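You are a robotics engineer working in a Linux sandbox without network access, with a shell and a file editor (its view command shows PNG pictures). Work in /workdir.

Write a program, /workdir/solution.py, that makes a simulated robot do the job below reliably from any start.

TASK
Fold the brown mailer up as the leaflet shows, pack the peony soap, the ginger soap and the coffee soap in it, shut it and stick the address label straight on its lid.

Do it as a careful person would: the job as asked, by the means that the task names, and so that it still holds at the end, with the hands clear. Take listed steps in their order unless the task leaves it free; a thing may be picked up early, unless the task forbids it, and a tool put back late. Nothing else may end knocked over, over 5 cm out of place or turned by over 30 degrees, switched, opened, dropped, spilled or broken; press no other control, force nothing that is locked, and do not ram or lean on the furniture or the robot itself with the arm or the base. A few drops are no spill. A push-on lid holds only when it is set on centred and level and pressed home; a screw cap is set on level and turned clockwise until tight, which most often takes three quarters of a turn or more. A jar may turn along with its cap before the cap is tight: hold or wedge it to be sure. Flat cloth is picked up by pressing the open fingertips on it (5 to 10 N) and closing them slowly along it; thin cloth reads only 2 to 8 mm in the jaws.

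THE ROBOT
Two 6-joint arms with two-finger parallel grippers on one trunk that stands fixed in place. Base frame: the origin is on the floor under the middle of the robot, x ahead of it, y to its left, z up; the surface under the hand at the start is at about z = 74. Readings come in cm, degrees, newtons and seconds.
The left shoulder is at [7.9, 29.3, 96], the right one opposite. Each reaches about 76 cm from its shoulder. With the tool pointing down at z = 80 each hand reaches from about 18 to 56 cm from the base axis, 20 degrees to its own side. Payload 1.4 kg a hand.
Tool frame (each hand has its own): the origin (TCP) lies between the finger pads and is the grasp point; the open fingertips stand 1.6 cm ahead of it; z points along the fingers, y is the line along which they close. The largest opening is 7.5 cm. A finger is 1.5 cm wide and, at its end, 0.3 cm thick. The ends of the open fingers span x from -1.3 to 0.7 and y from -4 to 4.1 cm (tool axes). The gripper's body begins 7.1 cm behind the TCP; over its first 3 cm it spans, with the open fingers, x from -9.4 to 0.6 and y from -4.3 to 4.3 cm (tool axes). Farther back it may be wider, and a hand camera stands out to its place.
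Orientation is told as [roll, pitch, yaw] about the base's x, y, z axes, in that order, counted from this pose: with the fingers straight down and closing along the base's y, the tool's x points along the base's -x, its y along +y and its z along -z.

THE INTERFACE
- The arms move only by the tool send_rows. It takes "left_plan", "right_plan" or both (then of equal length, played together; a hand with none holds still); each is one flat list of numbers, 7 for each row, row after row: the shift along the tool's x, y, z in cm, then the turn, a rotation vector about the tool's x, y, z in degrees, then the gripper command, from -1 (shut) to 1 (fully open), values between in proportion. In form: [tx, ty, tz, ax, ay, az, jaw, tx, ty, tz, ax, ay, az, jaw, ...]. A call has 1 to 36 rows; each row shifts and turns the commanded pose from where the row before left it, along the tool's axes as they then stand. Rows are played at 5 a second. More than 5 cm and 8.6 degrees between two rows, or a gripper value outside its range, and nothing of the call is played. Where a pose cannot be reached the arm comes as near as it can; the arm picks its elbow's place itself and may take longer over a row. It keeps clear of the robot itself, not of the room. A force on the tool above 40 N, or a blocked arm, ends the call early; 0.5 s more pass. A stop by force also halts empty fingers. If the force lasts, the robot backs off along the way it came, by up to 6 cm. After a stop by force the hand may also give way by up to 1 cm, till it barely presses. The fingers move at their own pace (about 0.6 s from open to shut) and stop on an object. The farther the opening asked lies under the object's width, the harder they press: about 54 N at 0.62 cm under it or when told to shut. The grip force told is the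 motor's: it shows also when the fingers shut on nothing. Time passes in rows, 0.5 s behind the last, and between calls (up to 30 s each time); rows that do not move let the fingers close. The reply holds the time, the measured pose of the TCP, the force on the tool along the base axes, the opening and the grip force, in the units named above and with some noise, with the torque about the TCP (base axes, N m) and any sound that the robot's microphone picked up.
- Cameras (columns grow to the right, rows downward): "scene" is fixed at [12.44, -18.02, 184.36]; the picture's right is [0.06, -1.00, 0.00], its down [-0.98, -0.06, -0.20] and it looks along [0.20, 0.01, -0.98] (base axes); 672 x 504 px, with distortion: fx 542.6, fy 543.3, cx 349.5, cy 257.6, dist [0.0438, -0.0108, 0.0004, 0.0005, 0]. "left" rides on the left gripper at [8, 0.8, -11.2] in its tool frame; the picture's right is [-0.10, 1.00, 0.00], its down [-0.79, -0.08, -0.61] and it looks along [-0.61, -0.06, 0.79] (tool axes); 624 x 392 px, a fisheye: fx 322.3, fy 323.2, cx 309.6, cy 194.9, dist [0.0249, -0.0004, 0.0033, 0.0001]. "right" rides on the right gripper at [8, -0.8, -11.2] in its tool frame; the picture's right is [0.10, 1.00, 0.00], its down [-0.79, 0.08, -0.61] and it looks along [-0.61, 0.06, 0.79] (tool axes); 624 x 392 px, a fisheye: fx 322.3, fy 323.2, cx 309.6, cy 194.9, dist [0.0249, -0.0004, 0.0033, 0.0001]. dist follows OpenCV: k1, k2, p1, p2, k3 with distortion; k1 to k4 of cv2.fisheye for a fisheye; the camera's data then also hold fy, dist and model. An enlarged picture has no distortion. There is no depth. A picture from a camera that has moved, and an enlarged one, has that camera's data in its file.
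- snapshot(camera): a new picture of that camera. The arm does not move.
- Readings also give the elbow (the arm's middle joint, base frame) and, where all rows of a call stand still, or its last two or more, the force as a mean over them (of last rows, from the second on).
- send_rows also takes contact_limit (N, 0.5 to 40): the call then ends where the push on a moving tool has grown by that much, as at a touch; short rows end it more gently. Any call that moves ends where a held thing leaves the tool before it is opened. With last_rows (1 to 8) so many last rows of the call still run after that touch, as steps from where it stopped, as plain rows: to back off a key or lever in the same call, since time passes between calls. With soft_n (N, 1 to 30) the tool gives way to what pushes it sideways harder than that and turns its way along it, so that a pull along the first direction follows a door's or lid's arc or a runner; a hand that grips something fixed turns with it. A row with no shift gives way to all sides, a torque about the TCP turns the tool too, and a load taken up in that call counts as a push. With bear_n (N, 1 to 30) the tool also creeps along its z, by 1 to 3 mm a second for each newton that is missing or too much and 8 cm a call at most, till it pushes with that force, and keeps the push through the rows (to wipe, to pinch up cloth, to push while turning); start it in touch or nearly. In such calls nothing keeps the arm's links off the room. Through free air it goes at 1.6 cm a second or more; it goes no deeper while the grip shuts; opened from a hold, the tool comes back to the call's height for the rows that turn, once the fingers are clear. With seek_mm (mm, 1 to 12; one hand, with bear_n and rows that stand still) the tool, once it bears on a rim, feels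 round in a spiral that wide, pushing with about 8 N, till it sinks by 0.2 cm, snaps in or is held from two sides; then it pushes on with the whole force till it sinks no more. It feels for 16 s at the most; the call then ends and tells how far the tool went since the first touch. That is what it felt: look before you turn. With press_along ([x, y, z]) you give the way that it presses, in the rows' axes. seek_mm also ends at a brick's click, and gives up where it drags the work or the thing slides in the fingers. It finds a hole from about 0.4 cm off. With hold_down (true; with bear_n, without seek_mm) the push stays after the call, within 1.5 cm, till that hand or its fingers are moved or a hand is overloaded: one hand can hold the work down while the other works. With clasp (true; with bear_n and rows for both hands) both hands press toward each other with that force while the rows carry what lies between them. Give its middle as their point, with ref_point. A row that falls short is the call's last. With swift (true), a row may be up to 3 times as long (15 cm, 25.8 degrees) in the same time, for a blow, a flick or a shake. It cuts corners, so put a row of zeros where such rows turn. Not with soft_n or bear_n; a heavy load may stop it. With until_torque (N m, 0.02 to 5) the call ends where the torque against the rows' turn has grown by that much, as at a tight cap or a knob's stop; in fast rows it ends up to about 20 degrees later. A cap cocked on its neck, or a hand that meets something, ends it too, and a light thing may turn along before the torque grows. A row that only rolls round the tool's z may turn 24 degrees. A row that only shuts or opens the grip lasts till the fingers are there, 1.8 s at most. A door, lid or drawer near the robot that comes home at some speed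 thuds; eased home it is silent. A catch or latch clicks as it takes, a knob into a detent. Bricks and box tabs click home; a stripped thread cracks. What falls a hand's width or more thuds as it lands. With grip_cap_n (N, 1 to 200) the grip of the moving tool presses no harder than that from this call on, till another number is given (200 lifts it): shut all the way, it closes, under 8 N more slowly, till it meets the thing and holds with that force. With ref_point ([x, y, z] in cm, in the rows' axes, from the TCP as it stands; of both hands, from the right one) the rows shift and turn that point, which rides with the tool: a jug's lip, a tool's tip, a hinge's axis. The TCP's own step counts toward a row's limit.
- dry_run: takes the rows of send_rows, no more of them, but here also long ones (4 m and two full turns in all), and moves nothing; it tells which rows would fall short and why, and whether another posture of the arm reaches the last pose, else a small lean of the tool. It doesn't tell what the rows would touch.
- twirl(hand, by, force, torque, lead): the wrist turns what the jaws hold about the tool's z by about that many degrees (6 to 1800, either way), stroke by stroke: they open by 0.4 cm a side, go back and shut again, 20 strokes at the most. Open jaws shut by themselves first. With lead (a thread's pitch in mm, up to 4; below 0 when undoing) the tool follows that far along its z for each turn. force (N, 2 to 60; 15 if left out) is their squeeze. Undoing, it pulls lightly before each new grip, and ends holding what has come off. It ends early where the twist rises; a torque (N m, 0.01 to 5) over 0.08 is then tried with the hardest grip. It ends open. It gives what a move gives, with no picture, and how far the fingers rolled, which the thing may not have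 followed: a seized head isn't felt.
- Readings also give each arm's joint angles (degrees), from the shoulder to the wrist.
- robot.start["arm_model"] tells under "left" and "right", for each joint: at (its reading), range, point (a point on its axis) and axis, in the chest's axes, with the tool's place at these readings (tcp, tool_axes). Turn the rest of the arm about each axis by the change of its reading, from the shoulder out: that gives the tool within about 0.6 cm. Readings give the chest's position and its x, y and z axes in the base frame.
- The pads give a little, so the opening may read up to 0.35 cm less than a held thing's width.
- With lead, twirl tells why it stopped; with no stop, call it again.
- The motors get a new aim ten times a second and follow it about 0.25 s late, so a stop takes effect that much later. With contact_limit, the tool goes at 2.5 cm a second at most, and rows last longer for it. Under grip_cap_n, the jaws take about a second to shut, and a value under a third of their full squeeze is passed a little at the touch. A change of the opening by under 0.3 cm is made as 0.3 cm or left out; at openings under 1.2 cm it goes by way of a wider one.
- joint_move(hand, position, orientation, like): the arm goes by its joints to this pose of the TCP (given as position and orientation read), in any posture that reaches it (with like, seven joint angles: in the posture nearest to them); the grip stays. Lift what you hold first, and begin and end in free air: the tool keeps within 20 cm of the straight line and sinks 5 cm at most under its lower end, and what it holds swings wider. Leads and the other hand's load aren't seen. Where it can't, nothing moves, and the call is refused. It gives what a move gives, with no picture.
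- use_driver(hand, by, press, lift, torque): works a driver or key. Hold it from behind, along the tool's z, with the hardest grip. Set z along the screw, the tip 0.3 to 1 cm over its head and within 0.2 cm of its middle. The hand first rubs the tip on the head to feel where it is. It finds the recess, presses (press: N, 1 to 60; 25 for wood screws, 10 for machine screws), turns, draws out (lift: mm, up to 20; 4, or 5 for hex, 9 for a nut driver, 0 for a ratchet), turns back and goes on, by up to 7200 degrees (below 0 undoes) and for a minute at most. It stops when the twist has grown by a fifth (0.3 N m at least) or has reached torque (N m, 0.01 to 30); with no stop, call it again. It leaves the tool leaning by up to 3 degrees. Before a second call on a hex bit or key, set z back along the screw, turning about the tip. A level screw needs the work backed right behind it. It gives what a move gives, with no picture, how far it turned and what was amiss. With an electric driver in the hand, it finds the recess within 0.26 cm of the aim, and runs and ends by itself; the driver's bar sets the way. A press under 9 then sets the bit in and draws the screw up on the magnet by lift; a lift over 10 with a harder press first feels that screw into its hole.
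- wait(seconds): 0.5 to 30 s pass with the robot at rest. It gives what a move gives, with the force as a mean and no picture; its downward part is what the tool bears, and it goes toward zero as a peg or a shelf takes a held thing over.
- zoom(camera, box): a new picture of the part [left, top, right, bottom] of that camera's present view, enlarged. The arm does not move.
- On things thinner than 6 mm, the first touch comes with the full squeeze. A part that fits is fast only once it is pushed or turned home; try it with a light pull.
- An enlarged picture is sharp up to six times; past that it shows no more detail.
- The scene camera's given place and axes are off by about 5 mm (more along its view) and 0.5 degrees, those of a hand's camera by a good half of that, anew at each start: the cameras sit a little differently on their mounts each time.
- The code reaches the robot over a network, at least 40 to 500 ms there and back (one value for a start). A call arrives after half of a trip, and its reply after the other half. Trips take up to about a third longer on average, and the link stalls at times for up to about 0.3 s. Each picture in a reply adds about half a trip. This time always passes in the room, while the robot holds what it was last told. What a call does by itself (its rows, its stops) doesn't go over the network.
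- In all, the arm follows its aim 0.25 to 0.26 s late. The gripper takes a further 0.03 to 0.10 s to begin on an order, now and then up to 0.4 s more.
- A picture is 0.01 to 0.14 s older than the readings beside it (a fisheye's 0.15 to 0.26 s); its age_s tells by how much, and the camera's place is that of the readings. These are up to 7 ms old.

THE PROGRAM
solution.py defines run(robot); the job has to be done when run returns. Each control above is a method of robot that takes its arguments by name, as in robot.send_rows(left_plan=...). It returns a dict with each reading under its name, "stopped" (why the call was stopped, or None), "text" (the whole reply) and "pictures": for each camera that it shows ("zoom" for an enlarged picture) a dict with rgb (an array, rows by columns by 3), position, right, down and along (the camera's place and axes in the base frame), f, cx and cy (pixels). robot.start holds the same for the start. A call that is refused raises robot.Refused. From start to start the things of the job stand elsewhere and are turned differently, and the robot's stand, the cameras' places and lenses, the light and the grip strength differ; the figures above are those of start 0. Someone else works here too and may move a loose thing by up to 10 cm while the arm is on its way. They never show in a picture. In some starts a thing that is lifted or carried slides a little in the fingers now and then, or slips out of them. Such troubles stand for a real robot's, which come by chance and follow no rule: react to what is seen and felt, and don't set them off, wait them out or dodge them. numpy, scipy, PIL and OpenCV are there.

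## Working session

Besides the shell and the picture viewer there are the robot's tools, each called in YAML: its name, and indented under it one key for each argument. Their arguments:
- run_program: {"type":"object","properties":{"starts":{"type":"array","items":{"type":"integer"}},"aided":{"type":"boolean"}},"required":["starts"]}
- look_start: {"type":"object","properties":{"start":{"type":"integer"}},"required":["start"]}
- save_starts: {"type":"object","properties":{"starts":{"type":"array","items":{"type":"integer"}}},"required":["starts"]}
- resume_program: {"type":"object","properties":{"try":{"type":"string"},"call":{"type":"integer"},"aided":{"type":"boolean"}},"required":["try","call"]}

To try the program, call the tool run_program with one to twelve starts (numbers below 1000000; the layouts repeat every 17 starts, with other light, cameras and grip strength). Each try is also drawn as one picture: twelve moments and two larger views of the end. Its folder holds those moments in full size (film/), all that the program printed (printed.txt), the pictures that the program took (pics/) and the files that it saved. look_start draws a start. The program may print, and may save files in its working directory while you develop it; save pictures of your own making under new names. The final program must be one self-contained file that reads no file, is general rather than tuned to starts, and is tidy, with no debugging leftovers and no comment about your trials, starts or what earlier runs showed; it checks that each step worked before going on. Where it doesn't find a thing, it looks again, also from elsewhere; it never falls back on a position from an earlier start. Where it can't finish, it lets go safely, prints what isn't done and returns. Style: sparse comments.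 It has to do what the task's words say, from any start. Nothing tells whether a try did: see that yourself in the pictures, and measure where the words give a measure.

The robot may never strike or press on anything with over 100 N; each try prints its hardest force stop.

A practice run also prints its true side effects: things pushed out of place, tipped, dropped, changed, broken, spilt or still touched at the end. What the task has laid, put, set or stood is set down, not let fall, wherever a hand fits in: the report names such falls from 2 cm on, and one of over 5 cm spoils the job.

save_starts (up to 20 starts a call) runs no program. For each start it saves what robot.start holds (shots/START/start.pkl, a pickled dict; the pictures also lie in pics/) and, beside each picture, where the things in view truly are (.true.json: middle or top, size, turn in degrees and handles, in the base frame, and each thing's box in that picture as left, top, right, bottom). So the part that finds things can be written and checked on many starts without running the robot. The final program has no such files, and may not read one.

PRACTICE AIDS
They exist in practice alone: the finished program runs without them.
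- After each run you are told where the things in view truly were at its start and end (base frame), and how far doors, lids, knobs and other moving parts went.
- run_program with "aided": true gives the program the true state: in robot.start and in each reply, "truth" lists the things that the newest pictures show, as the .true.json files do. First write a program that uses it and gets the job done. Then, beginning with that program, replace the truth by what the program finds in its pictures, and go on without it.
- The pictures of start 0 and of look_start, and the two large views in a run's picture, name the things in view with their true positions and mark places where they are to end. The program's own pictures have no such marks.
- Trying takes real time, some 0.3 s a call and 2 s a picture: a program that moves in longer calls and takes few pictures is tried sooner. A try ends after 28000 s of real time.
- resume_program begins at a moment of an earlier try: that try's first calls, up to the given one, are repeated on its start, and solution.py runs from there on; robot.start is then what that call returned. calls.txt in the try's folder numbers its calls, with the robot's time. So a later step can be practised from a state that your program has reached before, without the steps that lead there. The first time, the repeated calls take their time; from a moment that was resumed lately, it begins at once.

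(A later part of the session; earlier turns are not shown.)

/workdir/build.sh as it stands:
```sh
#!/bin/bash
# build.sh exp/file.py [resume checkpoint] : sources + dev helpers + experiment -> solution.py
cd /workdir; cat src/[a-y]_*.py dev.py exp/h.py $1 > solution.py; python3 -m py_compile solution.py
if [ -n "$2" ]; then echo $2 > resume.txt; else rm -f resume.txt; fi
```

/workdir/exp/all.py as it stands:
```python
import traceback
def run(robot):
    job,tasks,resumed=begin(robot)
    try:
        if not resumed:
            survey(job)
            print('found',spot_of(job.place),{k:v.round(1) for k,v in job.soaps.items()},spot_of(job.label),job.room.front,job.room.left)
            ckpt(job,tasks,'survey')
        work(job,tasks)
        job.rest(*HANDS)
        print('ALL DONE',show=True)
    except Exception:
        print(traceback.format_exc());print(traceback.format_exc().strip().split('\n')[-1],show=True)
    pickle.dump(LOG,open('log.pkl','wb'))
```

```bash
cd /workdir && cat src/k_fold.py
```

```text
CREASE_LENGTH = {"front": 21, "back": 21, "lid": 19.5, "tuck": 18.4, "side": 11.6, "wing": 10.5, "ear": 6.25}


def set_by(angle):
    """The angle to which a crease springs back after being bent so far."""
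    return max(0.0, 0.6 * (angle - 15))


def resistance(kind, angle, rest):
    """The torque (N cm) that holds a crease at an angle, given the angle at which it rests."""
    peak = max(angle, max(rest, 0) / 0.6 + 15)
    share = max(0.0, angle - set_by(peak)) / (peak - set_by(peak))
    return CREASE_LENGTH[kind] * np.interp(peak, (30, 55), (3.2, 1.7)) * share


def pushing(frame, edge, outward, R, finger, depth, force=0.0, away=None, opening=5.0):
    """The step in which a finger lies against the outer face of a panel, depth inside a point of its edge.

    While the panel is still low the finger also bears on that edge, to carry it by friction.
    """
    edge = apply(frame, (*edge, CARD / 2))
    along, push = frame[:3, :3] @ vec(*outward, 0), frame[:3, 2]
    slant = min(0, wrap(atan2(R[:, 2] @ push, -R[:, 2] @ along) - 60) + 60)
    down, side = push * sin(slant) - along * cos(slant), push * cos(slant) + along * sin(slant)
    away = max(-1.0, slant / 35) if away is None else away
    tip = edge + min(depth, (edge[2] - 0.6) / max(0.1, -down[2]) if slant else depth) * down - (0.25 + away) * side
    return touch(tip, R, opening, finger, force * push - along * (force > 0) * np.interp(slant, (-35, -10), (2.5 + 0.5 * force, 0)))


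def land(job, steps):
    """Brings hands down gently until they press as their steps say."""
    job.move({h: [lifted(s, 1.5 * EZ), lifted(s, 0.8 * EZ)] for h, s in steps.items()}, speed=8, rest=1)
    job.arms.settle(*steps)
    job.move({h: [lifted(s, z * EZ) for z in (0.4, 0.1, -0.2)] + [lifted(s, 0).toward(s, x) for x in (0.3, 0.6, 1)]
              for h, s in steps.items()})


def stand_back(job):
    job.travel(both(PARK))


class Pry(Task):
    """Clamps a flap between a fingertip in its crease and one beyond its edge and rolls it up, till it stays up enough.

    A way is the hand, a point of the crease, the direction of the flap and the hand's posture.
    """

    tries = 7

    def __init__(self, name, kind, length, angle, enough, ways):
        self.name, self.kind, self.length, self.angle, self.enough, self.ways = name, kind, length, angle, enough, ways
        self.trouble = f"the {name} flap would not lift"
        self.clamp = max(13, 1.9 * resistance(kind, 15, 0) / length)

    def rolled(self, way, angle, opening, press=0.0, offset=(0, 0)):
        _, hinge, outward, R = way
        outward = vec(*outward, 0)
        tip = vec(*hinge, CARD) + offset[0] * outward + offset[1] * EZ
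        return touch(tip, rot(np.cross(outward, EZ), angle - 2) @ R, opening, -np.sign(R[:, 1] @ outward), -press * EZ)

    def down(self, way):
        return self.rolled(way, -0.3, min(OPEN, self.length + 1.2), offset=(-0.35, 0))

    def keys(self, way):
        return [(way[0], step) for step in (self.down(way), lifted(self.down(way), 7 * EZ), self.rolled(way, self.angle, self.length))]

    def done(self, job):
        return job.angles[self.name] > self.enough

    def attempt(self, job, way):
        hand, rest, down = way[0], job.angles[self.name], self.down(way)
        press = 18 + 2 * (self.tries % 3)

        def clamped(angle):
            step = self.rolled(way, angle, self.length - 0.3, np.interp(angle, (15, 35), (press, 0.9 * self.clamp)))
            step.opening -= 0.3 + min(angle / 10, 1)
            return step

        job.rest(OTHER[hand])
        job.travel({hand: lifted(down, (2.5 + self.length * sin(rest)) * EZ)})
        if not job.look(hand) or norm(job.step(hand).T[:2, 3] - down.T[:2, 3]) > 2:
            return
        turns = [a for a in (0, 0, 1, 2, 4, 7, *sweep(10, self.angle, 5)) if a < 25 or job.margin(hand, clamped(a)) > 2]
        land(job, {hand: Step(down.T, down.opening, (0, 0, -12))})
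        job.move({hand: Step(down.T, self.length - 0.4, (0, 0, -12))}, rest=5, grip_cap_n=20)
        S(job, 'clamp', [hand])
        job.move({hand: [clamped(a) for a in turns]}, grip_cap_n=self.clamp)
        S(job, 'rolled', [hand])
        if self.kind == "front" and rest < 8:
            loose = [self.rolled(way, a, OPEN, 0.9 * self.clamp) for a in (turns[-1], turns[-1], 3)]
            job.move({hand: loose + [clamped(a) for a in (3, 3, 3, *turns[4:])]})
        job.move({hand: [self.rolled(way, turns[-1], OPEN, offset=(0, 0.3)), self.rolled(way, 27, OPEN, offset=(0, 2)),
                         lifted(down, 7 * EZ, OPEN)]}, rest=2, grip_cap_n=200)
        job.track.may_have_moved(0.4, 1.5)
        job.measure(hand, self.name, np.arange(0, 46, 3))


def pry_front():
    ways = [(hand, (-HALF_X, y), (-1, 0), tilted(-90, lean, -90)) for hand in HANDS for y in (6, -3.5) for lean in (12, 20, 27)]
    return Pry("front", "front", WALL, 48, 17, ways)


def sideways(side, x, y, leans):
    return [(hand, (x, sign * y), (0, sign), tilted(0, lean, 0)) for hand, sign in ((side, 1), (OTHER[side], -1)) for lean in leans]


def pry_side(side):
    return Pry(side + " inner", "side", INNER_END - INNER_Y, 60, 18, sideways(side, 0, INNER_Y, (10, 18, 26)))


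def pry_back_ear(side):
    return Pry(side + " back ear", "ear", EAR_END - EAR_Y, 55, 14, sideways(side, 8.6, EAR_Y, (15, 22, 28)))


class PushOver(Task):
    """Folds a raised flap right over with one finger, so that it springs back to upright, while the other hand holds the base.

    A way is the hand, its posture and the other hand's step.
    """

    def __init__(self, name, kind, edge, outward, angle, depth, enough, ways):
        self.name, self.kind, self.edge, self.outward, self.angle, self.depth = name, kind, edge, outward, angle, depth
        self.enough, self.ways, self.trouble = enough, ways, f"the {name} would not stand up"

    def step(self, way, angle, force=0.0, away=None):
        hand, R, _ = way
        name = own(hand, self.name)
        return pushing(fold({name: angle})[name], self.edge, self.outward, R, np.sign(R[:, 1] @ vec(*self.outward, 0)),
                       self.depth, force, away)

    def keys(self, way):
        steps = [lifted(self.step(way, 20), 6 * EZ)] + [self.step(way, a) for a in (20, 90, self.angle)]
        return [(way[0], step) for step in steps] + [(OTHER[way[0]], lifted(way[2], z * EZ)) for z in (0, 8)]

    def done(self, job):
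        return job.angles[self.name] > self.enough

    def attempt(self, job, way):
        hand, _, hold = way
        rest, end = job.angles[self.name], self.angle
        lever = np.subtract(self.edge, PANELS[own(hand, self.name)][1]) @ self.outward - self.depth

        def bracing(push):
            brace = hold.placed(np.eye(4))
            brace.load[:2] -= 0.8 * push.load[:2] * (1, -1)
            return brace

        stand_back(job)
        job.travel({OTHER[hand]: lifted(hold, 3 * EZ)})
        if not job.look(*HANDS):
            return
        land(job, {OTHER[hand]: hold})
        start = self.step(way, rest, away=0.8)
        job.travel({hand: lifted(start, 4 * EZ)})
        job.move({hand: lifted(start, 0.2 * EZ)}, speed=8, rest=1)
        job.arms.settle(hand)
        arc = [self.step(way, a, 0.1 + resistance(self.kind, a, rest) / np.interp(a, (65, 120), (lever + self.depth, lever)))
               for a in (rest, rest, *sweep(rest, max(rest, 60), 5), *sweep(max(rest, 60) + 10, end))]
        job.move({hand: arc, OTHER[hand]: [bracing(step) for step in arc]}, speed=8, rest=1)
        S(job, 'over', [hand])
        job.move({hand: [self.step(way, end + 4, x * resistance(self.kind, end, rest) / lever) for x in (1.8, 2.6, 3.3)]}, rest=1)
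        back = [self.step(way, a, resistance(self.kind, a, set_by(end)) / lever, 0.0) for a in sweep(end, set_by(end), 15)]
        clear = self.step(way, set_by(end) - 8, away=1.0)
        job.move({hand: back + [clear, lifted(clear, 5 * EZ)]}, speed=12)
        stand_back(job)
        job.track.may_have_moved(0.5, 2)
        ears = [h + " front ear" for h in HANDS if self.name == "front"]
        job.look(*HANDS, shapes=[{self.name: a, **dict.fromkeys(ears, np.interp(a, (65, 90), (0, -45)))} for a in np.arange(0, 100, 4)])


def on_base(x, lean, opening):
    return touch((x, 5.5, CARD), tilted(0, lean, 0), opening, force=(0, 0, -22))


def stand_front():
    ways = [(hand, rot(EY, -lean) @ tilted(-90, 27, -90), on_base(3.8, holder, OPEN))
            for holder in (5, 14) for hand in HANDS for lean in (23, 30)]
    return PushOver("front", "front", (-HALF_X - WALL, 6.5), (-1, 0), 170, 1.8, 72, ways)


def stand_back_ear(side):
    ways = [(side, rot(EY, -lean) @ tilted(0, 30, -50), on_base(1, holder, 5)) for lean in (0, 8, 15) for holder in (5, 14)]
    return PushOver(side + " back ear", "ear", (8.7, EAR_END), (0, 1), 168, 1.6, 78, ways)


def on_front(angle, y, height, force=(0, 0, 0), opening=0.0, lean=20):
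    """The step that has the front wall between the fingertips, at a height along the wall."""
    wall = fold({"front": angle})["front"]
    return touch(apply(wall, (-HALF_X - height, y, CARD / 2)), rot(EY, angle - 90) @ tilted(-90, lean, -90), opening, force=force)


def behind_front_ear(angle, force=0.0, away=0.0):
    ear = fold({"front": 88, "left front ear": angle})["left front ear"]
    behind = np.interp(angle, (-45, 0, 40, 90), (3.0, 2.4, 1.7, 0.45)) + away
    return touch(apply(ear, (-HALF_X - 3.8, EAR_Y + 3.4, CARD / 2 - behind)), tilted(0, 12, -90), 0, force=force * ear[:3, 2])


class TurnInFrontEar(Task):
    """Swings an ear of the standing front wall inward, while the other hand holds that wall."""

    def __init__(self, side):
        self.hand, self.name, self.trouble = side, side + " front ear", f"the {side} front ear would not stay in"

    def keys(self, way):
        ear = [lifted(behind_front_ear(-45), 7 * EZ)] + [behind_front_ear(a) for a in (-45, 60, 172)]
        return [(self.hand, step) for step in ear] + [(OTHER[self.hand], on_front(88, 5.5, z)) for z in (4.3, 9)]

    def done(self, job):
        return job.angles[self.name] > 78

    def attempt(self, job, way):
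        hand, holder = self.hand, OTHER[self.hand]
        wall, rest = job.angles["front"], job.angles[self.name]
        stand_back(job)
        job.travel({holder: on_front(wall, 5.5, 9, opening=3)})
        job.move({holder: on_front(wall, 5.5, 4.3, opening=3)}, speed=10, rest=1)
        job.arms.grip({holder: 0})
        job.move({holder: on_front(88, 5.5, 4.3, (0, 0, -10))}, speed=5, rest=1)
        start = behind_front_ear(rest, away=1.0)
        job.travel({hand: lifted(start, 5 * EZ)})
        job.move({hand: start}, speed=10, rest=1)
        job.move({hand: [behind_front_ear(a, resistance("ear", a, rest) / 3.0) for a in sweep(rest, 172)]}, speed=8, rest=1)
        S(job, 'over')
        back = [behind_front_ear(a, resistance("ear", a, 93) / 3.4) for a in sweep(170, 93, 15)]
        clear = behind_front_ear(85, away=0.8)
        job.move({hand: back + [clear, lifted(clear, 5 * EZ)]}, speed=12)
        job.move({holder: [on_front(wall, 5.5, 4.3), on_front(wall, 5.5, 4.3, opening=3), on_front(wall, 5.5, 9, opening=3)]}, speed=12)
        stand_back(job)
        job.track.may_have_moved(0.5, 2)
        job.look(*HANDS, shapes=[{self.name: a} for a in np.arange(-52, 100, 6)])


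def on_back_ear(stage, angle, opening=0.0, press=0.0):
    """The step that has a standing back ear between the fingers: taken at one angle of the back wall, turned to another."""
    _, start, _, lean = stage
    along, out = (np.interp(start, (0, 29, 58), values) for values in ((2.8, 2.6, 3.7), (2.7, 2.4, 3.0)))
    tip = apply(fold({"back": start, "left back ear": 90})["left back ear"], (HALF_X + along, EAR_Y + out, CARD / 2))
    hinge = vec(HALF_X, EAR_Y, CARD / 2)
    T = turn_about(hinge, -EY, angle - start) @ touch(tip, tilted(0, max(lean, start - 55), 0)).T
    torque = resistance("back", angle, 0) if press else 0
    return Step(T, opening, -press * EZ, apply(inv(T), hinge), -torque * EY)


def stages_of(way, rest):
    """Hand, first and last angle and lean for each stage of raising the back wall."""
    hands, shares, leans = zip(*way)
    angles = rest + (87 - rest) * vec(0, *shares)
    return list(zip(hands, angles, angles[1:], leans))


def raise_back(job, stages, held):
    """Lifts the back wall by its ears, hand over hand. The last hand goes on holding it, and with it the blank."""
    job.travel({stage[0]: lifted(on_back_ear(stage, stage[1], 3.5), 5 * EZ) for stage in stages[:2 - held]})
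    for stage in stages:
        hand, start, end, _ = stage
        job.move({hand: [lifted(on_back_ear(stage, start, 3.5), 5 * EZ), on_back_ear(stage, start, 3.5)]}, speed=12, rest=1)
        job.arms.settle(hand)
        job.arms.grip({hand: 0})
        if held:
            holder = job.step(OTHER[hand])
            free, shares = Step(holder.T, 3.5), (0.3, 0.6, 0.9, 1)
            job.move({hand: [on_back_ear(stage, start).toward(on_back_ear(stage, start, press=14), x) for x in shares],
                      OTHER[hand]: [holder.toward(Step(holder.T, 0), x) for x in shares] + [free] * 3 + [backed(free, 5)]}, speed=12)
        job.move({hand: [on_back_ear(stage, a, press=15) for a in (start, *sweep(start, end, 6))]}, rest=1)
        S(job, 'raised', [hand])
        held = True
    job.travel({"left": lifted(OVERSEE, vec(2, 2, -1), 0)})
    job.track.may_have_moved(0.8, 1.5)
    job.track.expect({"back": 87}, 5)
    return job.measure("left", "back", np.arange(30, 94, 4))


def roll_side(job, hand):
    """Carries a side wall up, rolls its inner wall over the ears and presses on the top till the tabs click."""
    low = min(2.0, 0.3 + 3.3 * sin(job.angles[hand + " inner"]))
    start = at_side(25.1, low, 45, 12, 0)
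    job.travel({hand: lifted(start, 0.7 * EY + 5 * EZ)})
    job.move({hand: [lifted(start, 0.7 * EY + 2 * EZ), start]}, speed=8, rest=1)
    job.arms.settle(hand)
    job.move({hand: [at_side(23.2, low, 45, 12, 0), at_side(19.9, 1.7, 45, 12, 0)]}, speed=6, rest=1)
    arc = []
    for a in sweep(14, 104, 6):
        reach = np.interp(a, (14, 50, 104), (9.2, 8.9, 8.3))
        lean, opening = np.interp(a, (14, 85), (12, 38)), np.interp(a, (35, 75), (0, 4.5))
        arc.append(at_side(HALF_Y + reach * cos(a), 0.14 + reach * sin(a), 45, lean, opening,
                           resistance("side", a - 8, 0) / 10 * vec(-sin(a), cos(a))))
    job.move({hand: arc}, speed=8, rest=1)
    S(job, 'arc', [hand], -1)
    job.move({hand: [at_side(6.9, 8.0, 35, 39, 4.9, (-2, -3)), at_side(6.2, 6.1, 15, 41, 5.0, (-2, -4)),
                     at_side(6.7, 4.3, 5, 44, 4.4, (-2, -3))]}, speed=5, rest=1)
    S(job, 'roll', [hand], -1)
    job.arms.sounds = ""
    job.move({hand: [at_side(8.0, 3.2, 0, 46, 3.0, (-2, -3)), astride_side(2.6, 1.5, 1), astride_side(2.0, 1.3, 5)]}, speed=5)
    S(job, 'roll', [hand], -1)


def lock_side(job, hand):
    """Sets the inner wall's tabs over their slots, without pinching, and presses on the top till they click."""
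    for opening, press in ((1.0, 29), (1.05, 30), (0.97, 31), (1.0, 32), (1.09, 32)):
        job.move({hand: [astride_side(1.7, 1.4, 8)] * 2 + [astride_side(1.7, opening, x) for x in (8, 8, 8, 14, 20, 25, press)]}, rest=2)
        S(job, 'press', [hand], -1)
        job.move({hand: [astride_side(1.7, 1.35, x) for x in (press, press, press, 20, 8)]})
        S(job, 'release', [hand], -1)
        if job.arms.sounds.count("click") >= 2:
            job.locked.append(hand)
            job.track.expect({name: 90 for name in BOX if name.startswith(hand)}, 0.3)
            job.track.expect({"front": 89.5, "back": 89.5}, 1)
            break
    job.move({hand: astride_side(1.7, 1.35, 3)}, rest=1)


def side_keys(hand):
    return [(hand, step) for step in (at_side(25.8, 8, 45, 12, 0), at_side(25.8, 2, 45, 12, 0), at_side(25.1, 1.2, 45, 12, 0),
                                      at_side(8.8, 8.2, 45, 38, 4.5), at_side(6.2, 6.1, 15, 41, 5), astride_side(1.7, 1.3),
                                      astride_side(9.5, 3.5), lifted(astride_side(7, 1.3), -6 * EX))]


def close_side(job, hand):
    """Rolls and locks a side while the other hand holds the box; where the tabs don't take, it begins again."""
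    for _ in range(3):
        roll_side(job, hand)
        lock_side(job, hand)
        let_go(job, [hand])
        if hand in job.locked:
            return
        job.travel({hand: lifted(OVERSEE, vec(2, 4, 1), 0)})
        job.track.may_have_moved(0.5, 2)
        job.look(hand, shapes=[{hand + " outer": outer, hand + " top": top, hand + " inner": inner}
                               for outer in (0, 20, 35, 50, 65) for top in (0, 20, 40) for inner in (25, 65)])


class FirstSide(Task):
    """Raises the back wall and locks the left side over the ears."""

    trouble = "the left side did not lock"
    ways = [[("right", 1 / 3, lean), ("left", 2 / 3, 3), ("right", 1, 3)] for lean in (3, 9)]
    ways += [[("left", 0.55, first), ("right", 1, second)] for first in (-12, -5) for second in (0, 6)]

    def keys(self, way):
        return side_keys("left") + [(stage[0], step) for stage in stages_of(way, 0) for step in (
            lifted(on_back_ear(stage, stage[1], 3.5), 5 * EZ), on_back_ear(stage, stage[1]), on_back_ear(stage, stage[2]))]

    def done(self, job):
        return "left" in job.locked

    def attempt(self, job, way):
        stand_back(job)
        angle = raise_back(job, stages_of(way, job.angles["back"]), False)
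        for _ in range(2):
            if angle < 80:
                angle = raise_back(job, stages_of([("left", 0.5, 3), ("right", 1, 3)], angle), True)
        if angle >= 80:
            close_side(job, "left")
        let_go(job, ["right"], by=vec(-4, 0, 7))
        if not self.done(job):
            raise Failed(self.trouble)
        oversee(job)


class SecondSide(Task):
    """Locks the right side, while the left hand holds the box by its finished wall."""

    trouble, tries = "the right side did not lock", 2
    shape = {name: angle for name, angle in BOX.items() if name not in ("right outer", "right top", "right inner")}

    def keys(self, way):
        return side_keys("right") + [("left", astride_side(z, 3)) for z in (1.7, 9.5)]

    def done(self, job):
        return "right" in job.locked

    def attempt(self, job, way):
        job.travel({"right": OVERSEE})
        if take_wall(job, "left"):
            job.move({"left": Step(job.at("left"), 0, -12 * EZ, (0.4, 0, -4))}, rest=2)
            job.track.may_have_moved(0.4, 1.5)
            job.look("right")
            close_side(job, "right")
        let_go(job, ["left"])
        oversee(job)
```

```bash
cd /workdir && cat src/l_shut.py src/m_label.py src/y_main.py
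```

```text
UPRIGHT = {"back": 90}
TUCKED = 60
LID_VIEW = touch((1, 15, 18), tilted(-85, 31, -88), OPEN)


def on_wing(angle, opening, torque=0.0, force=0.0):
    """The step that has a wing of the upright lid between the fingers."""
    crease = apply(fold(UPRIGHT)["lid"], (18.4, WING_Y, CARD / 2))
    T = turn_about(crease, EZ, angle) @ touch(crease + 2.2 * EY + 0.5 * EZ, tilted(-90, 55, -90)).T
    return Step(T, opening, force * EX, apply(inv(T), crease), torque * EZ)


def astride_wing(angle, rest, away=0.0, camera_up=False):
    """The step with one finger behind the lid and the tip of the other on a wing's outer face."""
    wing = fold({**UPRIGHT, "left wing": angle})["left wing"]
    tip = apply(wing, (19.8 - 0.8 * camera_up, WING_Y + 3.4, -0.1 - away))
    opening = HALF_X + CARD / 2 + np.interp(angle, (118, 150), (1.4, -0.1)) - tip[0] - 0.12
    push = wing[:3, 2] * (0, 1, 0) * resistance("wing", angle, rest) / 3.6
    return touch(tip, tilted(90, 54, -90) if camera_up else tilted(-90, 62, -90), max(0.0, opening), 1 if camera_up else -1, push)


TURNING = touch((1, 19, 16), tilted(0, 52, -90), 4)


def holding(job, hand, force=(0, 0, 0)):
    """The step in which a hand stays shut where it is and exerts a force."""
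    return Step(job.step(hand).T, 0, force)


def fold_wing(job, hand, camera_up):
    """Turns a wing in by a pinch, then squeezes it flat on the lid, which the other hand holds."""
    job.move({hand: [backed(on_wing(0, 3.5), 5), on_wing(0, 3.5)]}, speed=10, rest=1)
    job.arms.settle(hand)
    job.arms.grip({hand: 0})
    rest = set_by(122)
    turn = [(a, resistance("wing", a, 0)) for a in sweep(0, 132, 7)]
    turn += [(a, resistance("wing", a, rest)) for a in sweep(122, rest, 8)]
    job.move({hand: [on_wing(a, 0, torque, torque / 19.5) for a, torque in turn],
              OTHER[hand]: [holding(job, OTHER[hand], (-torque / 19.5, 0, -8)) for _, torque in turn]})
    S(job, 'turned')
    free, start = on_wing(rest, 3.0), astride_wing(rest, rest, 0.8, camera_up)
    job.move({hand: [free, free, backed(free, 6)]}, speed=12)
    job.move({hand: [TURNING] * camera_up + [lifted(start, 3 * EY + 3 * EZ)]}, rest=1)
    job.move({hand: start}, speed=10, rest=1)
    job.arms.settle(hand)
    S(job, 'start', HANDS, -1)
    arc = [astride_wing(a, rest, 0, camera_up) for a in sweep(rest, 178, 7)]
    job.move({hand: arc, OTHER[hand]: [holding(job, OTHER[hand], step.load[:3] - 8 * EZ) for step in arc]}, rest=2)
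    S(job, 'swept', HANDS, -1)


def fold_wings(job):
    """Bends both wings right over, so that they stay square to the lid. The right hand goes on holding the lid, clear of the tuck flap."""
    job.travel(both(backed(on_wing(0, 3.5), 6)), height=15)
    across = lifted(astride_wing(178, 178), 1.8 * EY, 3.5)
    job.move({"right": across}, speed=10, rest=1)
    job.arms.settle("right")
    job.arms.grip({"right": 0})
    fold_wing(job, "left", False)
    job.move({"left": holding(job, "left"), "right": [holding(job, "right"), across]})
    fold_wing(job, "right", True)
    job.move({"right": holding(job, "right", -8 * EZ), "left": off_wing(False)}, speed=12)
    job.track.expect({"left wing": 102, "right wing": 172}, 2)


def off_wing(camera_up):
    clear = astride_wing(88, 92, 1.0, camera_up)
    path = [astride_wing(a, 92, 0, camera_up) for a in sweep(170, 90, 10)] + [clear, lifted(clear, 3 * EY + 2 * EZ)]
    return path + [TURNING] * camera_up + [touch((3, 14, 19), tilted(-90, 48, -90), 5)]


def on_tuck(angle, opening, rest=None):
    """The step that has the tuck flap of the upright lid between the fingers."""
    crease = apply(fold(UPRIGHT)["lid"], (TUCK_X, 0.5, CARD / 2))
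    T = turn_about(crease, -EY, angle) @ touch(crease + 1.8 * EZ, tilted(-90, 42, -90)).T
    if rest is None:
        return Step(T, opening)
    torque = resistance("tuck", angle, rest)
    return Step(T, opening, (0, 0, -4), apply(inv(T), crease), -torque * EY)


def start_tuck(job, hand):
    """Bends the tuck flap forward by a pinch, as far as the wrist goes."""
    turns = [a for a in sweep(0, 80, 2) if job.margin(hand, on_tuck(a, 0)) > 15]
    start = on_tuck(0, 5)
    job.travel({hand: lifted(start, 12 * EY + EZ)}, height=18)
    job.move({hand: start}, speed=12, rest=1)
    job.arms.settle(hand)
    job.arms.grip({hand: 0})
    job.move({hand: [on_tuck(a, 0, 0) for a in (0, *sweep(0, turns[-1], 6))]}, rest=1)
    S(job, 'turned', [hand])
    rest = set_by(turns[-1] - 4)
    free = on_tuck(rest, 3.5)
    job.move({hand: [on_tuck(a, 0, rest) for a in sweep(turns[-1], rest, 8)] + [free, free, backed(free, 7.5)]}, speed=12)
    job.track.expect({"tuck": rest, "lid": 0}, 5)


def astride_corner(lid, tuck, lean, slack=0.0, away=0.0, force=(0, 0, 0)):
    """The step with one fingertip on the tuck flap and the other behind the lid, either side of their crease."""
    frames = fold({**UPRIGHT, "lid": lid, "tuck": tuck})
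    tip = apply(frames["tuck"], (TUCK_X + 3.6, 1, -0.1 - away))
    opening = apply(inv(frames["lid"]), tip)[2] / cos(lid - lean) - 0.12 + slack
    return touch(tip, rot(EY, -lean) @ tilted(-90, 40, -90), opening, -1, force)


def on_lid(lid, lean, opening, press):
    tip = apply(fold({**UPRIGHT, "lid": lid})["lid"], (TUCK_X - 3.3, 1, 0))
    return touch(tip, rot(EY, -lean) @ tilted(-90, 40, -90), opening, 1, -press * EZ)


def behind_box(push=0.0):
    return touch((HALF_X + 0.5, 1.5, 4.5), rot(EZ, -10) @ rot(EY, 14) @ tilted(-90, 50, -90), 5, -1, -push * EX)


def take_corner(job, hand):
    """Squeezes the tuck flap in, with the other finger behind the lid. Returns whether it is bent far enough."""
    job.move({hand: lifted(astride_corner(0, 40, 5, 2.5, 1.4), 3 * EZ + 6 * EY, OPEN)}, speed=12, rest=2)
    job.glance(hand, moved=(0.8, 2.5), shapes=[{"tuck": a} for a in np.arange(10, 80, 3)])
    rest, lid, bent = job.angles["tuck"], job.angles["lid"], 116
    start = astride_corner(lid, rest, 5, 2.5, 1.4)
    job.move({hand: [lifted(start, 2 * EZ + 2 * EY), start]}, speed=10, rest=1)
    job.arms.settle(hand)
    S(job, 'start', [hand], -1)
    for part in np.array_split(sweep(rest, bent, 5), 3):
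        arc = [astride_corner(lid + t / 30, t, np.interp(t, (rest, 100), (5, -12)), np.interp(t, (95, bent), (2, 0)),
                              force=vec(-cos(min(t, 90)), 0, -sin(t)) * resistance("tuck", t, rest) / 4.2) for t in part]
        job.move({hand: arc, OTHER[hand]: [holding(job, OTHER[hand], (-step.load[0], 0, -4)) for step in arc]}, rest=1)
        S(job, f't{part[-1]:.0f}', HANDS, -1)
    job.glance(hand, shapes=[{"tuck": a} for a in np.arange(40, 135, 3)])
    return job.angles["tuck"] > 100


def lower_lid(job, hand):
    """Brings the tuck flap down inside the front wall, with the other hand behind the box, and presses the lid home."""
    def lowered(a):
        radial, ahead = vec(-sin(a + 18), 0, cos(a + 18)), vec(-cos(a + 18), 0, -sin(a + 18))
        force = np.interp(a, (4, 15), (1, 2.3)) * ahead - np.interp(a, (22, 50), (7, 6)) * radial
        return astride_corner(a, 116, max(-12, a - 34), np.interp(a, (15, 30), (0, -0.3)), force=force)

    other = OTHER[hand]
    job.move({other: off_wing(True)}, speed=14)
    S(job, 'corner', [hand], -1)
    job.move({hand: [lowered(a) for a in sweep(6, 28, 4)]})
    job.move({other: [touch((8.5, 15, 14), tilted(-90, 50, -90), 5, -1), lifted(behind_box(), vec(2, 6, 2)), lifted(behind_box(), EX), behind_box()]}, speed=15, rest=1)
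    S(job, 'stop', [other])
    for part in (sweep(28, 44, 4), sweep(48, 56, 4), sweep(60, 66, 4)):
        arc = [lowered(a) for a in part]
        job.move({hand: arc, other: [behind_box(max(0, step.load[0] - 1)) for step in arc]})
        S(job, f'low{part[-1]:.0f}', HANDS, -1)
    job.move({hand: [on_lid(70, 25, 5.4, 4), on_lid(72, 15, 6.8, 5)], other: [behind_box(), lifted(behind_box(), 1.5 * EX)]}, rest=1)
    S(job, 'opened', [hand], 1)
    job.move({other: lifted(behind_box(), vec(1, 10, 10))}, speed=15)
    press_home(job, hand, 76, 12)


def press_home(job, hand, start, press):
    job.move({hand: [on_lid(a, 12, 7.2, 7) for a in sweep(start, 90, 4)] + [on_lid(92, 12, 7.2, press)]}, speed=8, rest=2)
    S(job, 'pressed', [hand], 1)
    job.move({hand: [on_lid(90, 12, 7.2, 3), lifted(on_lid(90, 12, 7.2, 0), 7 * EZ)]}, speed=10)


def sight_lid(job):
    """Measures how far down the lid is."""
    job.travel(both(LID_VIEW), height=13)
    job.track.expect({"lid": 91, "tuck": 88, "left wing": 102, "right wing": 102}, 1)
    job.track.may_have_moved(1.5, 4)
    tucked = [{"lid": a, "tuck": np.interp(a, (TUCKED, 91), (106, 88))} for a in np.arange(91, TUCKED, -3)]
    job.look(*HANDS, shapes=tucked + [{"lid": a, "tuck": tuck} for a in np.arange(0, TUCKED, 4) for tuck in (30, 45, 60)])


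class Shut(Task):
    """Folds the wings and the tuck flap and shuts the lid."""

    shape, trouble, tries = BOX, "the lid is not shut", 3

    def keys(self, way):
        wings = [backed(on_wing(0, 3.5), 6), on_wing(0, 0), on_wing(125, 0), astride_wing(178, 60)]
        right = [behind_box(), astride_wing(60, 60, 0.8, True), astride_wing(178, 60, 0, True)]
        tuck = [on_tuck(0, 0), on_tuck(80, 0), astride_corner(0, 39, 5), astride_corner(4, 116, -12), astride_corner(66, 116, 32)]
        return [(h, step) for h in HANDS for step in wings] + [("left", step) for step in tuck] + [("right", step) for step in right]

    def done(self, job):
        return job.shut

    def attempt(self, job, way):
        if job.angles["lid"] > TUCKED:
            job.travel({"left": lifted(on_lid(job.angles["lid"], 12, 7.2, 0), 2 * EZ)})
            press_home(job, "left", job.angles["lid"], 20)
        elif job.angles["left wing"] < 80:
            oversee(job)
            fold_wings(job)
            start_tuck(job, "left")
            ckpt(job, [], 'tuck')
            if not any(take_corner(job, "left") for _ in range(3)):
                raise Failed("the tuck flap would not bend")
            ckpt(job, [], 'corner')
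            lower_lid(job, "left")
        sight_lid(job)
        job.shut = job.angles["lid"] > 86


ON_LID = pose((0, -1, 6.9))
PINCH = vec(-1.9, 2.3, 0)
SHUT = {**BOX, "lid": 90, "tuck": 90, "left wing": 90, "right wing": 90}


def on_label(back=0.0, opening=0.0, up=0.0):
    """The step that has the label's near left corner between the fingers, in the label's frame."""
    R = rot(EZ, 32) @ tilted(0, 66, -90)
    return touch(PINCH + up * EZ - back * unit(R[:, 2] * (1, 1, 0)), R, opening)


def on_stuck_label(x, y, opening, force=0.0):
    return touch((x, y, 0), tilted(90, 20, 90), opening, force=-force * EZ)


def search_label(job):
    """Looks for the label on its feeder, from one place after another."""
    job.rest("left")
    for step in SURVEY:
        job.arms.move({"right": step.mirrored(-1)}, rest=3)
        label, fit = sight_label(job.picture("right"), LABEL_SPOTS)
        if fit > 0.33:
            job.label, job.room.feeder = label, feeder_block(label)
            return
    raise Failed("the label is neither on its feeder nor on the lid")


def take_label(job):
    """Peels the label off its feeder. Returns False where it is to be tried anew."""
    job.arms.move({"right": touch((34, -52, 100), tilted(20, 30, 0), OPEN)})
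    job.arms.move({"left": [lifted(on_label(11, 3.8), vec(3, 10, 10)), on_label(6, 3.8, 4)]}, job.label, rest=3)
    for step, spread in ((on_label(3.5, 3.8, 1.4), vec(2, 2, 0.5, 1.5, 1.5, 8)), (on_label(3, 3.8, -0.2), vec(1, 1, 0.5, 1.5, 1.5, 3))):
        T, share = fit_label(job.picture("left"), job.label, spread)
        S(job, f'label {twist_between(job.label, T)} {share:.2f}', [])
        if share < 0.4:
            job.arms.move({"left": lifted(on_label(11, 3.8), vec(3, 10, 10))}, job.label)
            search_label(job)
            return False
        job.label = T
        job.arms.move({"left": step}, job.label, speed=7, rest=2)
        job.arms.settle("left")
    job.arms.move({"left": on_label(0, 3.8, -0.2)}, job.label, speed=6, rest=1)
    job.arms.grip({"left": 0})
    job.arms.move({"left": [on_label(0, 0, 1), on_label(0.3, 0, 2.5), on_label(1, 0, 5)]}, job.label, speed=4)
    job.arms.move({"left": on_label(1, 0, 9)}, job.label, speed=8, rest=2)
    S(job, f'left behind {fit_label(job.picture("left"), job.label, vec(1, 1, 0.5, 3, 3, 5))[1]:.2f}', [])
    return fit_label(job.picture("left"), job.label, vec(1, 1, 0.5, 3, 3, 5))[1] < 0.6


def view_lid(job):
    job.arms.move({"right": lifted(on_stuck_label(1, -9, OPEN), 9 * EZ)}, job.place @ ON_LID, rest=2)
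    job.track.may_have_moved(0.3, 1)
    job.look("right")
    return job.views[0]


def turn_in_fingers(job, view):
    """How far the drooping label has turned in the fingers."""
    flat = job.arms["left"].at @ inv(on_label().T)
    droop = turn_about(PINCH, rot(EZ, 32) @ EX, 31)
    fits = [fit_label(view, flat @ droop @ turn_about(PINCH, EZ, turn), vec(1, 1, 1, 8, 8, 8)) for turn in (0, -14, 14, -28, 28)]
    label, share = max(fits, key=lambda fit: fit[1])
    R = (inv(flat) @ label)[:3, :3]
    turn = atan2(R[1, 0] - R[0, 1], R[0, 0] + R[1, 1])
    S(job, f'in fingers {turn:.1f} {share:.2f} {truth_of(tru(job)).get("address label")}', [])
    return turn if share > 0.45 and abs(turn) > 3 else 0.0


def stick_label(job):
    """Lays the label on the lid, far end first, and holds it down while the finger under it comes out."""
    job.arms.move({"left": on_label(-1, 0, 9)}, job.place @ ON_LID, speed=15)
    turn = turn_in_fingers(job, view_lid(job))
    ckpt(job, [], 'held')
    lid = job.place @ ON_LID
    frame = lid @ turn_about(np.zeros(3), EZ, -turn)
    arc = [on_label(-0.8 * (8.3 - np.sqrt(8.3 ** 2 - min(up, 4.3) ** 2)), 0, up) for up in (5.5, 4, 2.5, 1.5, 0.7)]
    job.arms.move({"left": arc[0]}, frame, speed=8, rest=1)
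    job.arms.settle("left")
    job.arms.move({"left": arc}, frame, speed=3, rest=2)
    press = on_stuck_label(0.3, -2.5, 3.2, 6)
    job.arms.move({"right": [lifted(press, 3 * EZ), lifted(press, 0.7 * EZ)]}, lid, speed=8, rest=1)
    job.arms.move({"right": [lifted(press, 0), press]}, lid, rest=2)
    job.arms.move({"left": [on_label(0, 1.4, 1.3)] * 3 + [on_label(4, 1.4, 1.3)]}, frame, speed=3, rest=1)
    job.arms.move({"left": [on_label(7, 1.4, 6), lifted(on_label(10, OPEN, 12), 8 * EY)]}, frame, speed=14)
    dabs = [lifted(press, EZ)]
    for y in (-3.4, -0.8, 1.4, 3.4):
        dab = on_stuck_label(0, y, 3.8, 6)
        dabs += [lifted(dab, 1.3 * EZ), lifted(dab, 0), dab, dab, lifted(dab, 0), lifted(dab, 1.3 * EZ)]
    job.arms.move({"right": dabs + [lifted(dabs[-1], 4 * EZ)]}, lid, speed=6)


class Label(Task):
    shape, trouble, tries = SHUT, "the label is not on the lid", 4

    def keys(self, way):
        left = [on_label(0, 0, up).placed(ON_LID) for up in (1.5, 9)]
        right = [on_stuck_label(0, y, 3.8).placed(ON_LID).mirrored(-1) for y in (-3.4, 3.4)]
        return [("left", step) for step in left] + [("right", step) for step in right] + list(both(beside_box(2)).items())

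    def ease(self, job, where):
        hand = np.vstack([apply(job.label @ step.T, hand_points("left", 3)) for step in (on_label(0, 3), on_label(3, 3, 1.4))])
        seen_from_box = np.einsum("nij,kj->nki", np.linalg.inv(on_table(*where.T))[:, :3], np.column_stack([hand, np.ones(len(hand))]))
        return np.minimum(super().ease(job, where), 8 * box_blocks(np.eye(4))[0].distance(seen_from_box).min(axis=1) + 2)

    def done(self, job):
        return job.labelled

    def attempt(self, job, way):
        if take_label(job):
            stick_label(job)
            label, share = fit_label(view_lid(job), job.place @ ON_LID, vec(2, 2, 0.1, 0.5, 0.5, 8))
            S(job, f'stuck {spot_of(inv(job.place) @ label)} {share:.2f}', [])
            job.labelled = share > 0.4
            if job.labelled and abs(heading(inv(job.place) @ label)) > 5:
                print("The label is not straight.")


def all_tasks():
    tasks = [pry_front()] + [pry(side) for side in HANDS for pry in (pry_back_ear, pry_side)] + [stand_front()]
    tasks += [TurnInFrontEar(side) for side in HANDS] + [stand_back_ear(side) for side in HANDS]
    return tasks + [FirstSide(), SecondSide()] + [Pack(kind) for kind in SOAPS] + [Shut(), Label()]


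def free_hands(job):
    """Sets down a soap that is held, lets go of everything and lifts the hands clear."""
    arms = job.arms
    for hand in HANDS:
        arms.anchor(hand)
    if arms["left"].step.opening == 0 and holds_soap(job):
        T = arms["left"].at
        arms.move({"left": shifted(T, (TABLE + 1.5 - T[2, 3]) * EZ)}, speed=5, contact_limit=10)
    loose = {h: Step(arms[h].at, min(OPEN, arms[h].width + 2)) for h in HANDS}
    arms.move({h: [step] * 3 + [lifted(step, EZ * max(2, TABLE + 16 - step.T[2, 3]))] for h, step in loose.items()},
              speed=8, grip_cap_n=200)
    arms.move({h: Step(shifted(arms[h].goal, SIDE[h] * 6 * EY), OPEN) for h in HANDS})


def search_mailer(job):
    """Looks for the mailer from high up, from one place after another."""
    views = []
    for step in SURVEY[1:]:
        job.arms.move({h: lifted(step, 6 * EZ).mirrored(SIDE[h]) for h in HANDS}, rest=3)
        views += [job.picture(h) for h in HANDS]
        spot, score = find_mailer(views, job.angles)
        if score > 0.4 and abs(wrap(spot[2] - heading(job.place))) < 60:
            job.track.place = on_table(*spot)
            job.track.may_have_moved(1.5, 4)
            job.track.fit(views)
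            return
    raise Failed("the mailer was not found")


def work(job, tasks):
    """Tries the first task that isn't done, till none is left."""
    while todo := [task for task in tasks if not task.done(job)]:
        task = todo[0]
        if task.tries == 0:
            raise Failed(task.trouble)
        task.tries -= 1
        try:
            make_room(job, todo)
            if not job.calibrated:
                calibrate(job)
                ckpt(job, tasks, 'calibrated')
            way = task.way(job, spot_of(job.place))
            S(job, f'* {task.trouble} way {[w is way for w in task.ways].index(True)} ease {task.ease(job, spot_of(job.place)[None]).max():.0f} at {spot_of(job.place)}', [])
            task.attempt(job, way)
        except (Lost, job.robot.Refused):
            S(job, '!! ' + __import__("traceback").format_exc(), [])
            free_hands(job)
            search_mailer(job)
        ckpt(job, tasks, task)


def run(robot):
    job, tasks = Job(robot), all_tasks()
    try:
        survey(job)
        work(job, tasks)
        job.rest(*HANDS)
        print("The mailer is folded, packed, shut and labelled.")
    except (Failed, robot.Refused) as trouble:
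        print(f"Not finished: {trouble}.")
        for task in tasks:
            if not task.done(job):
                print("Not done:", task.trouble)
        free_hands(job)
```

```bash
cd /workdir && ./build.sh exp/all.py
```

```text
(no output)
```

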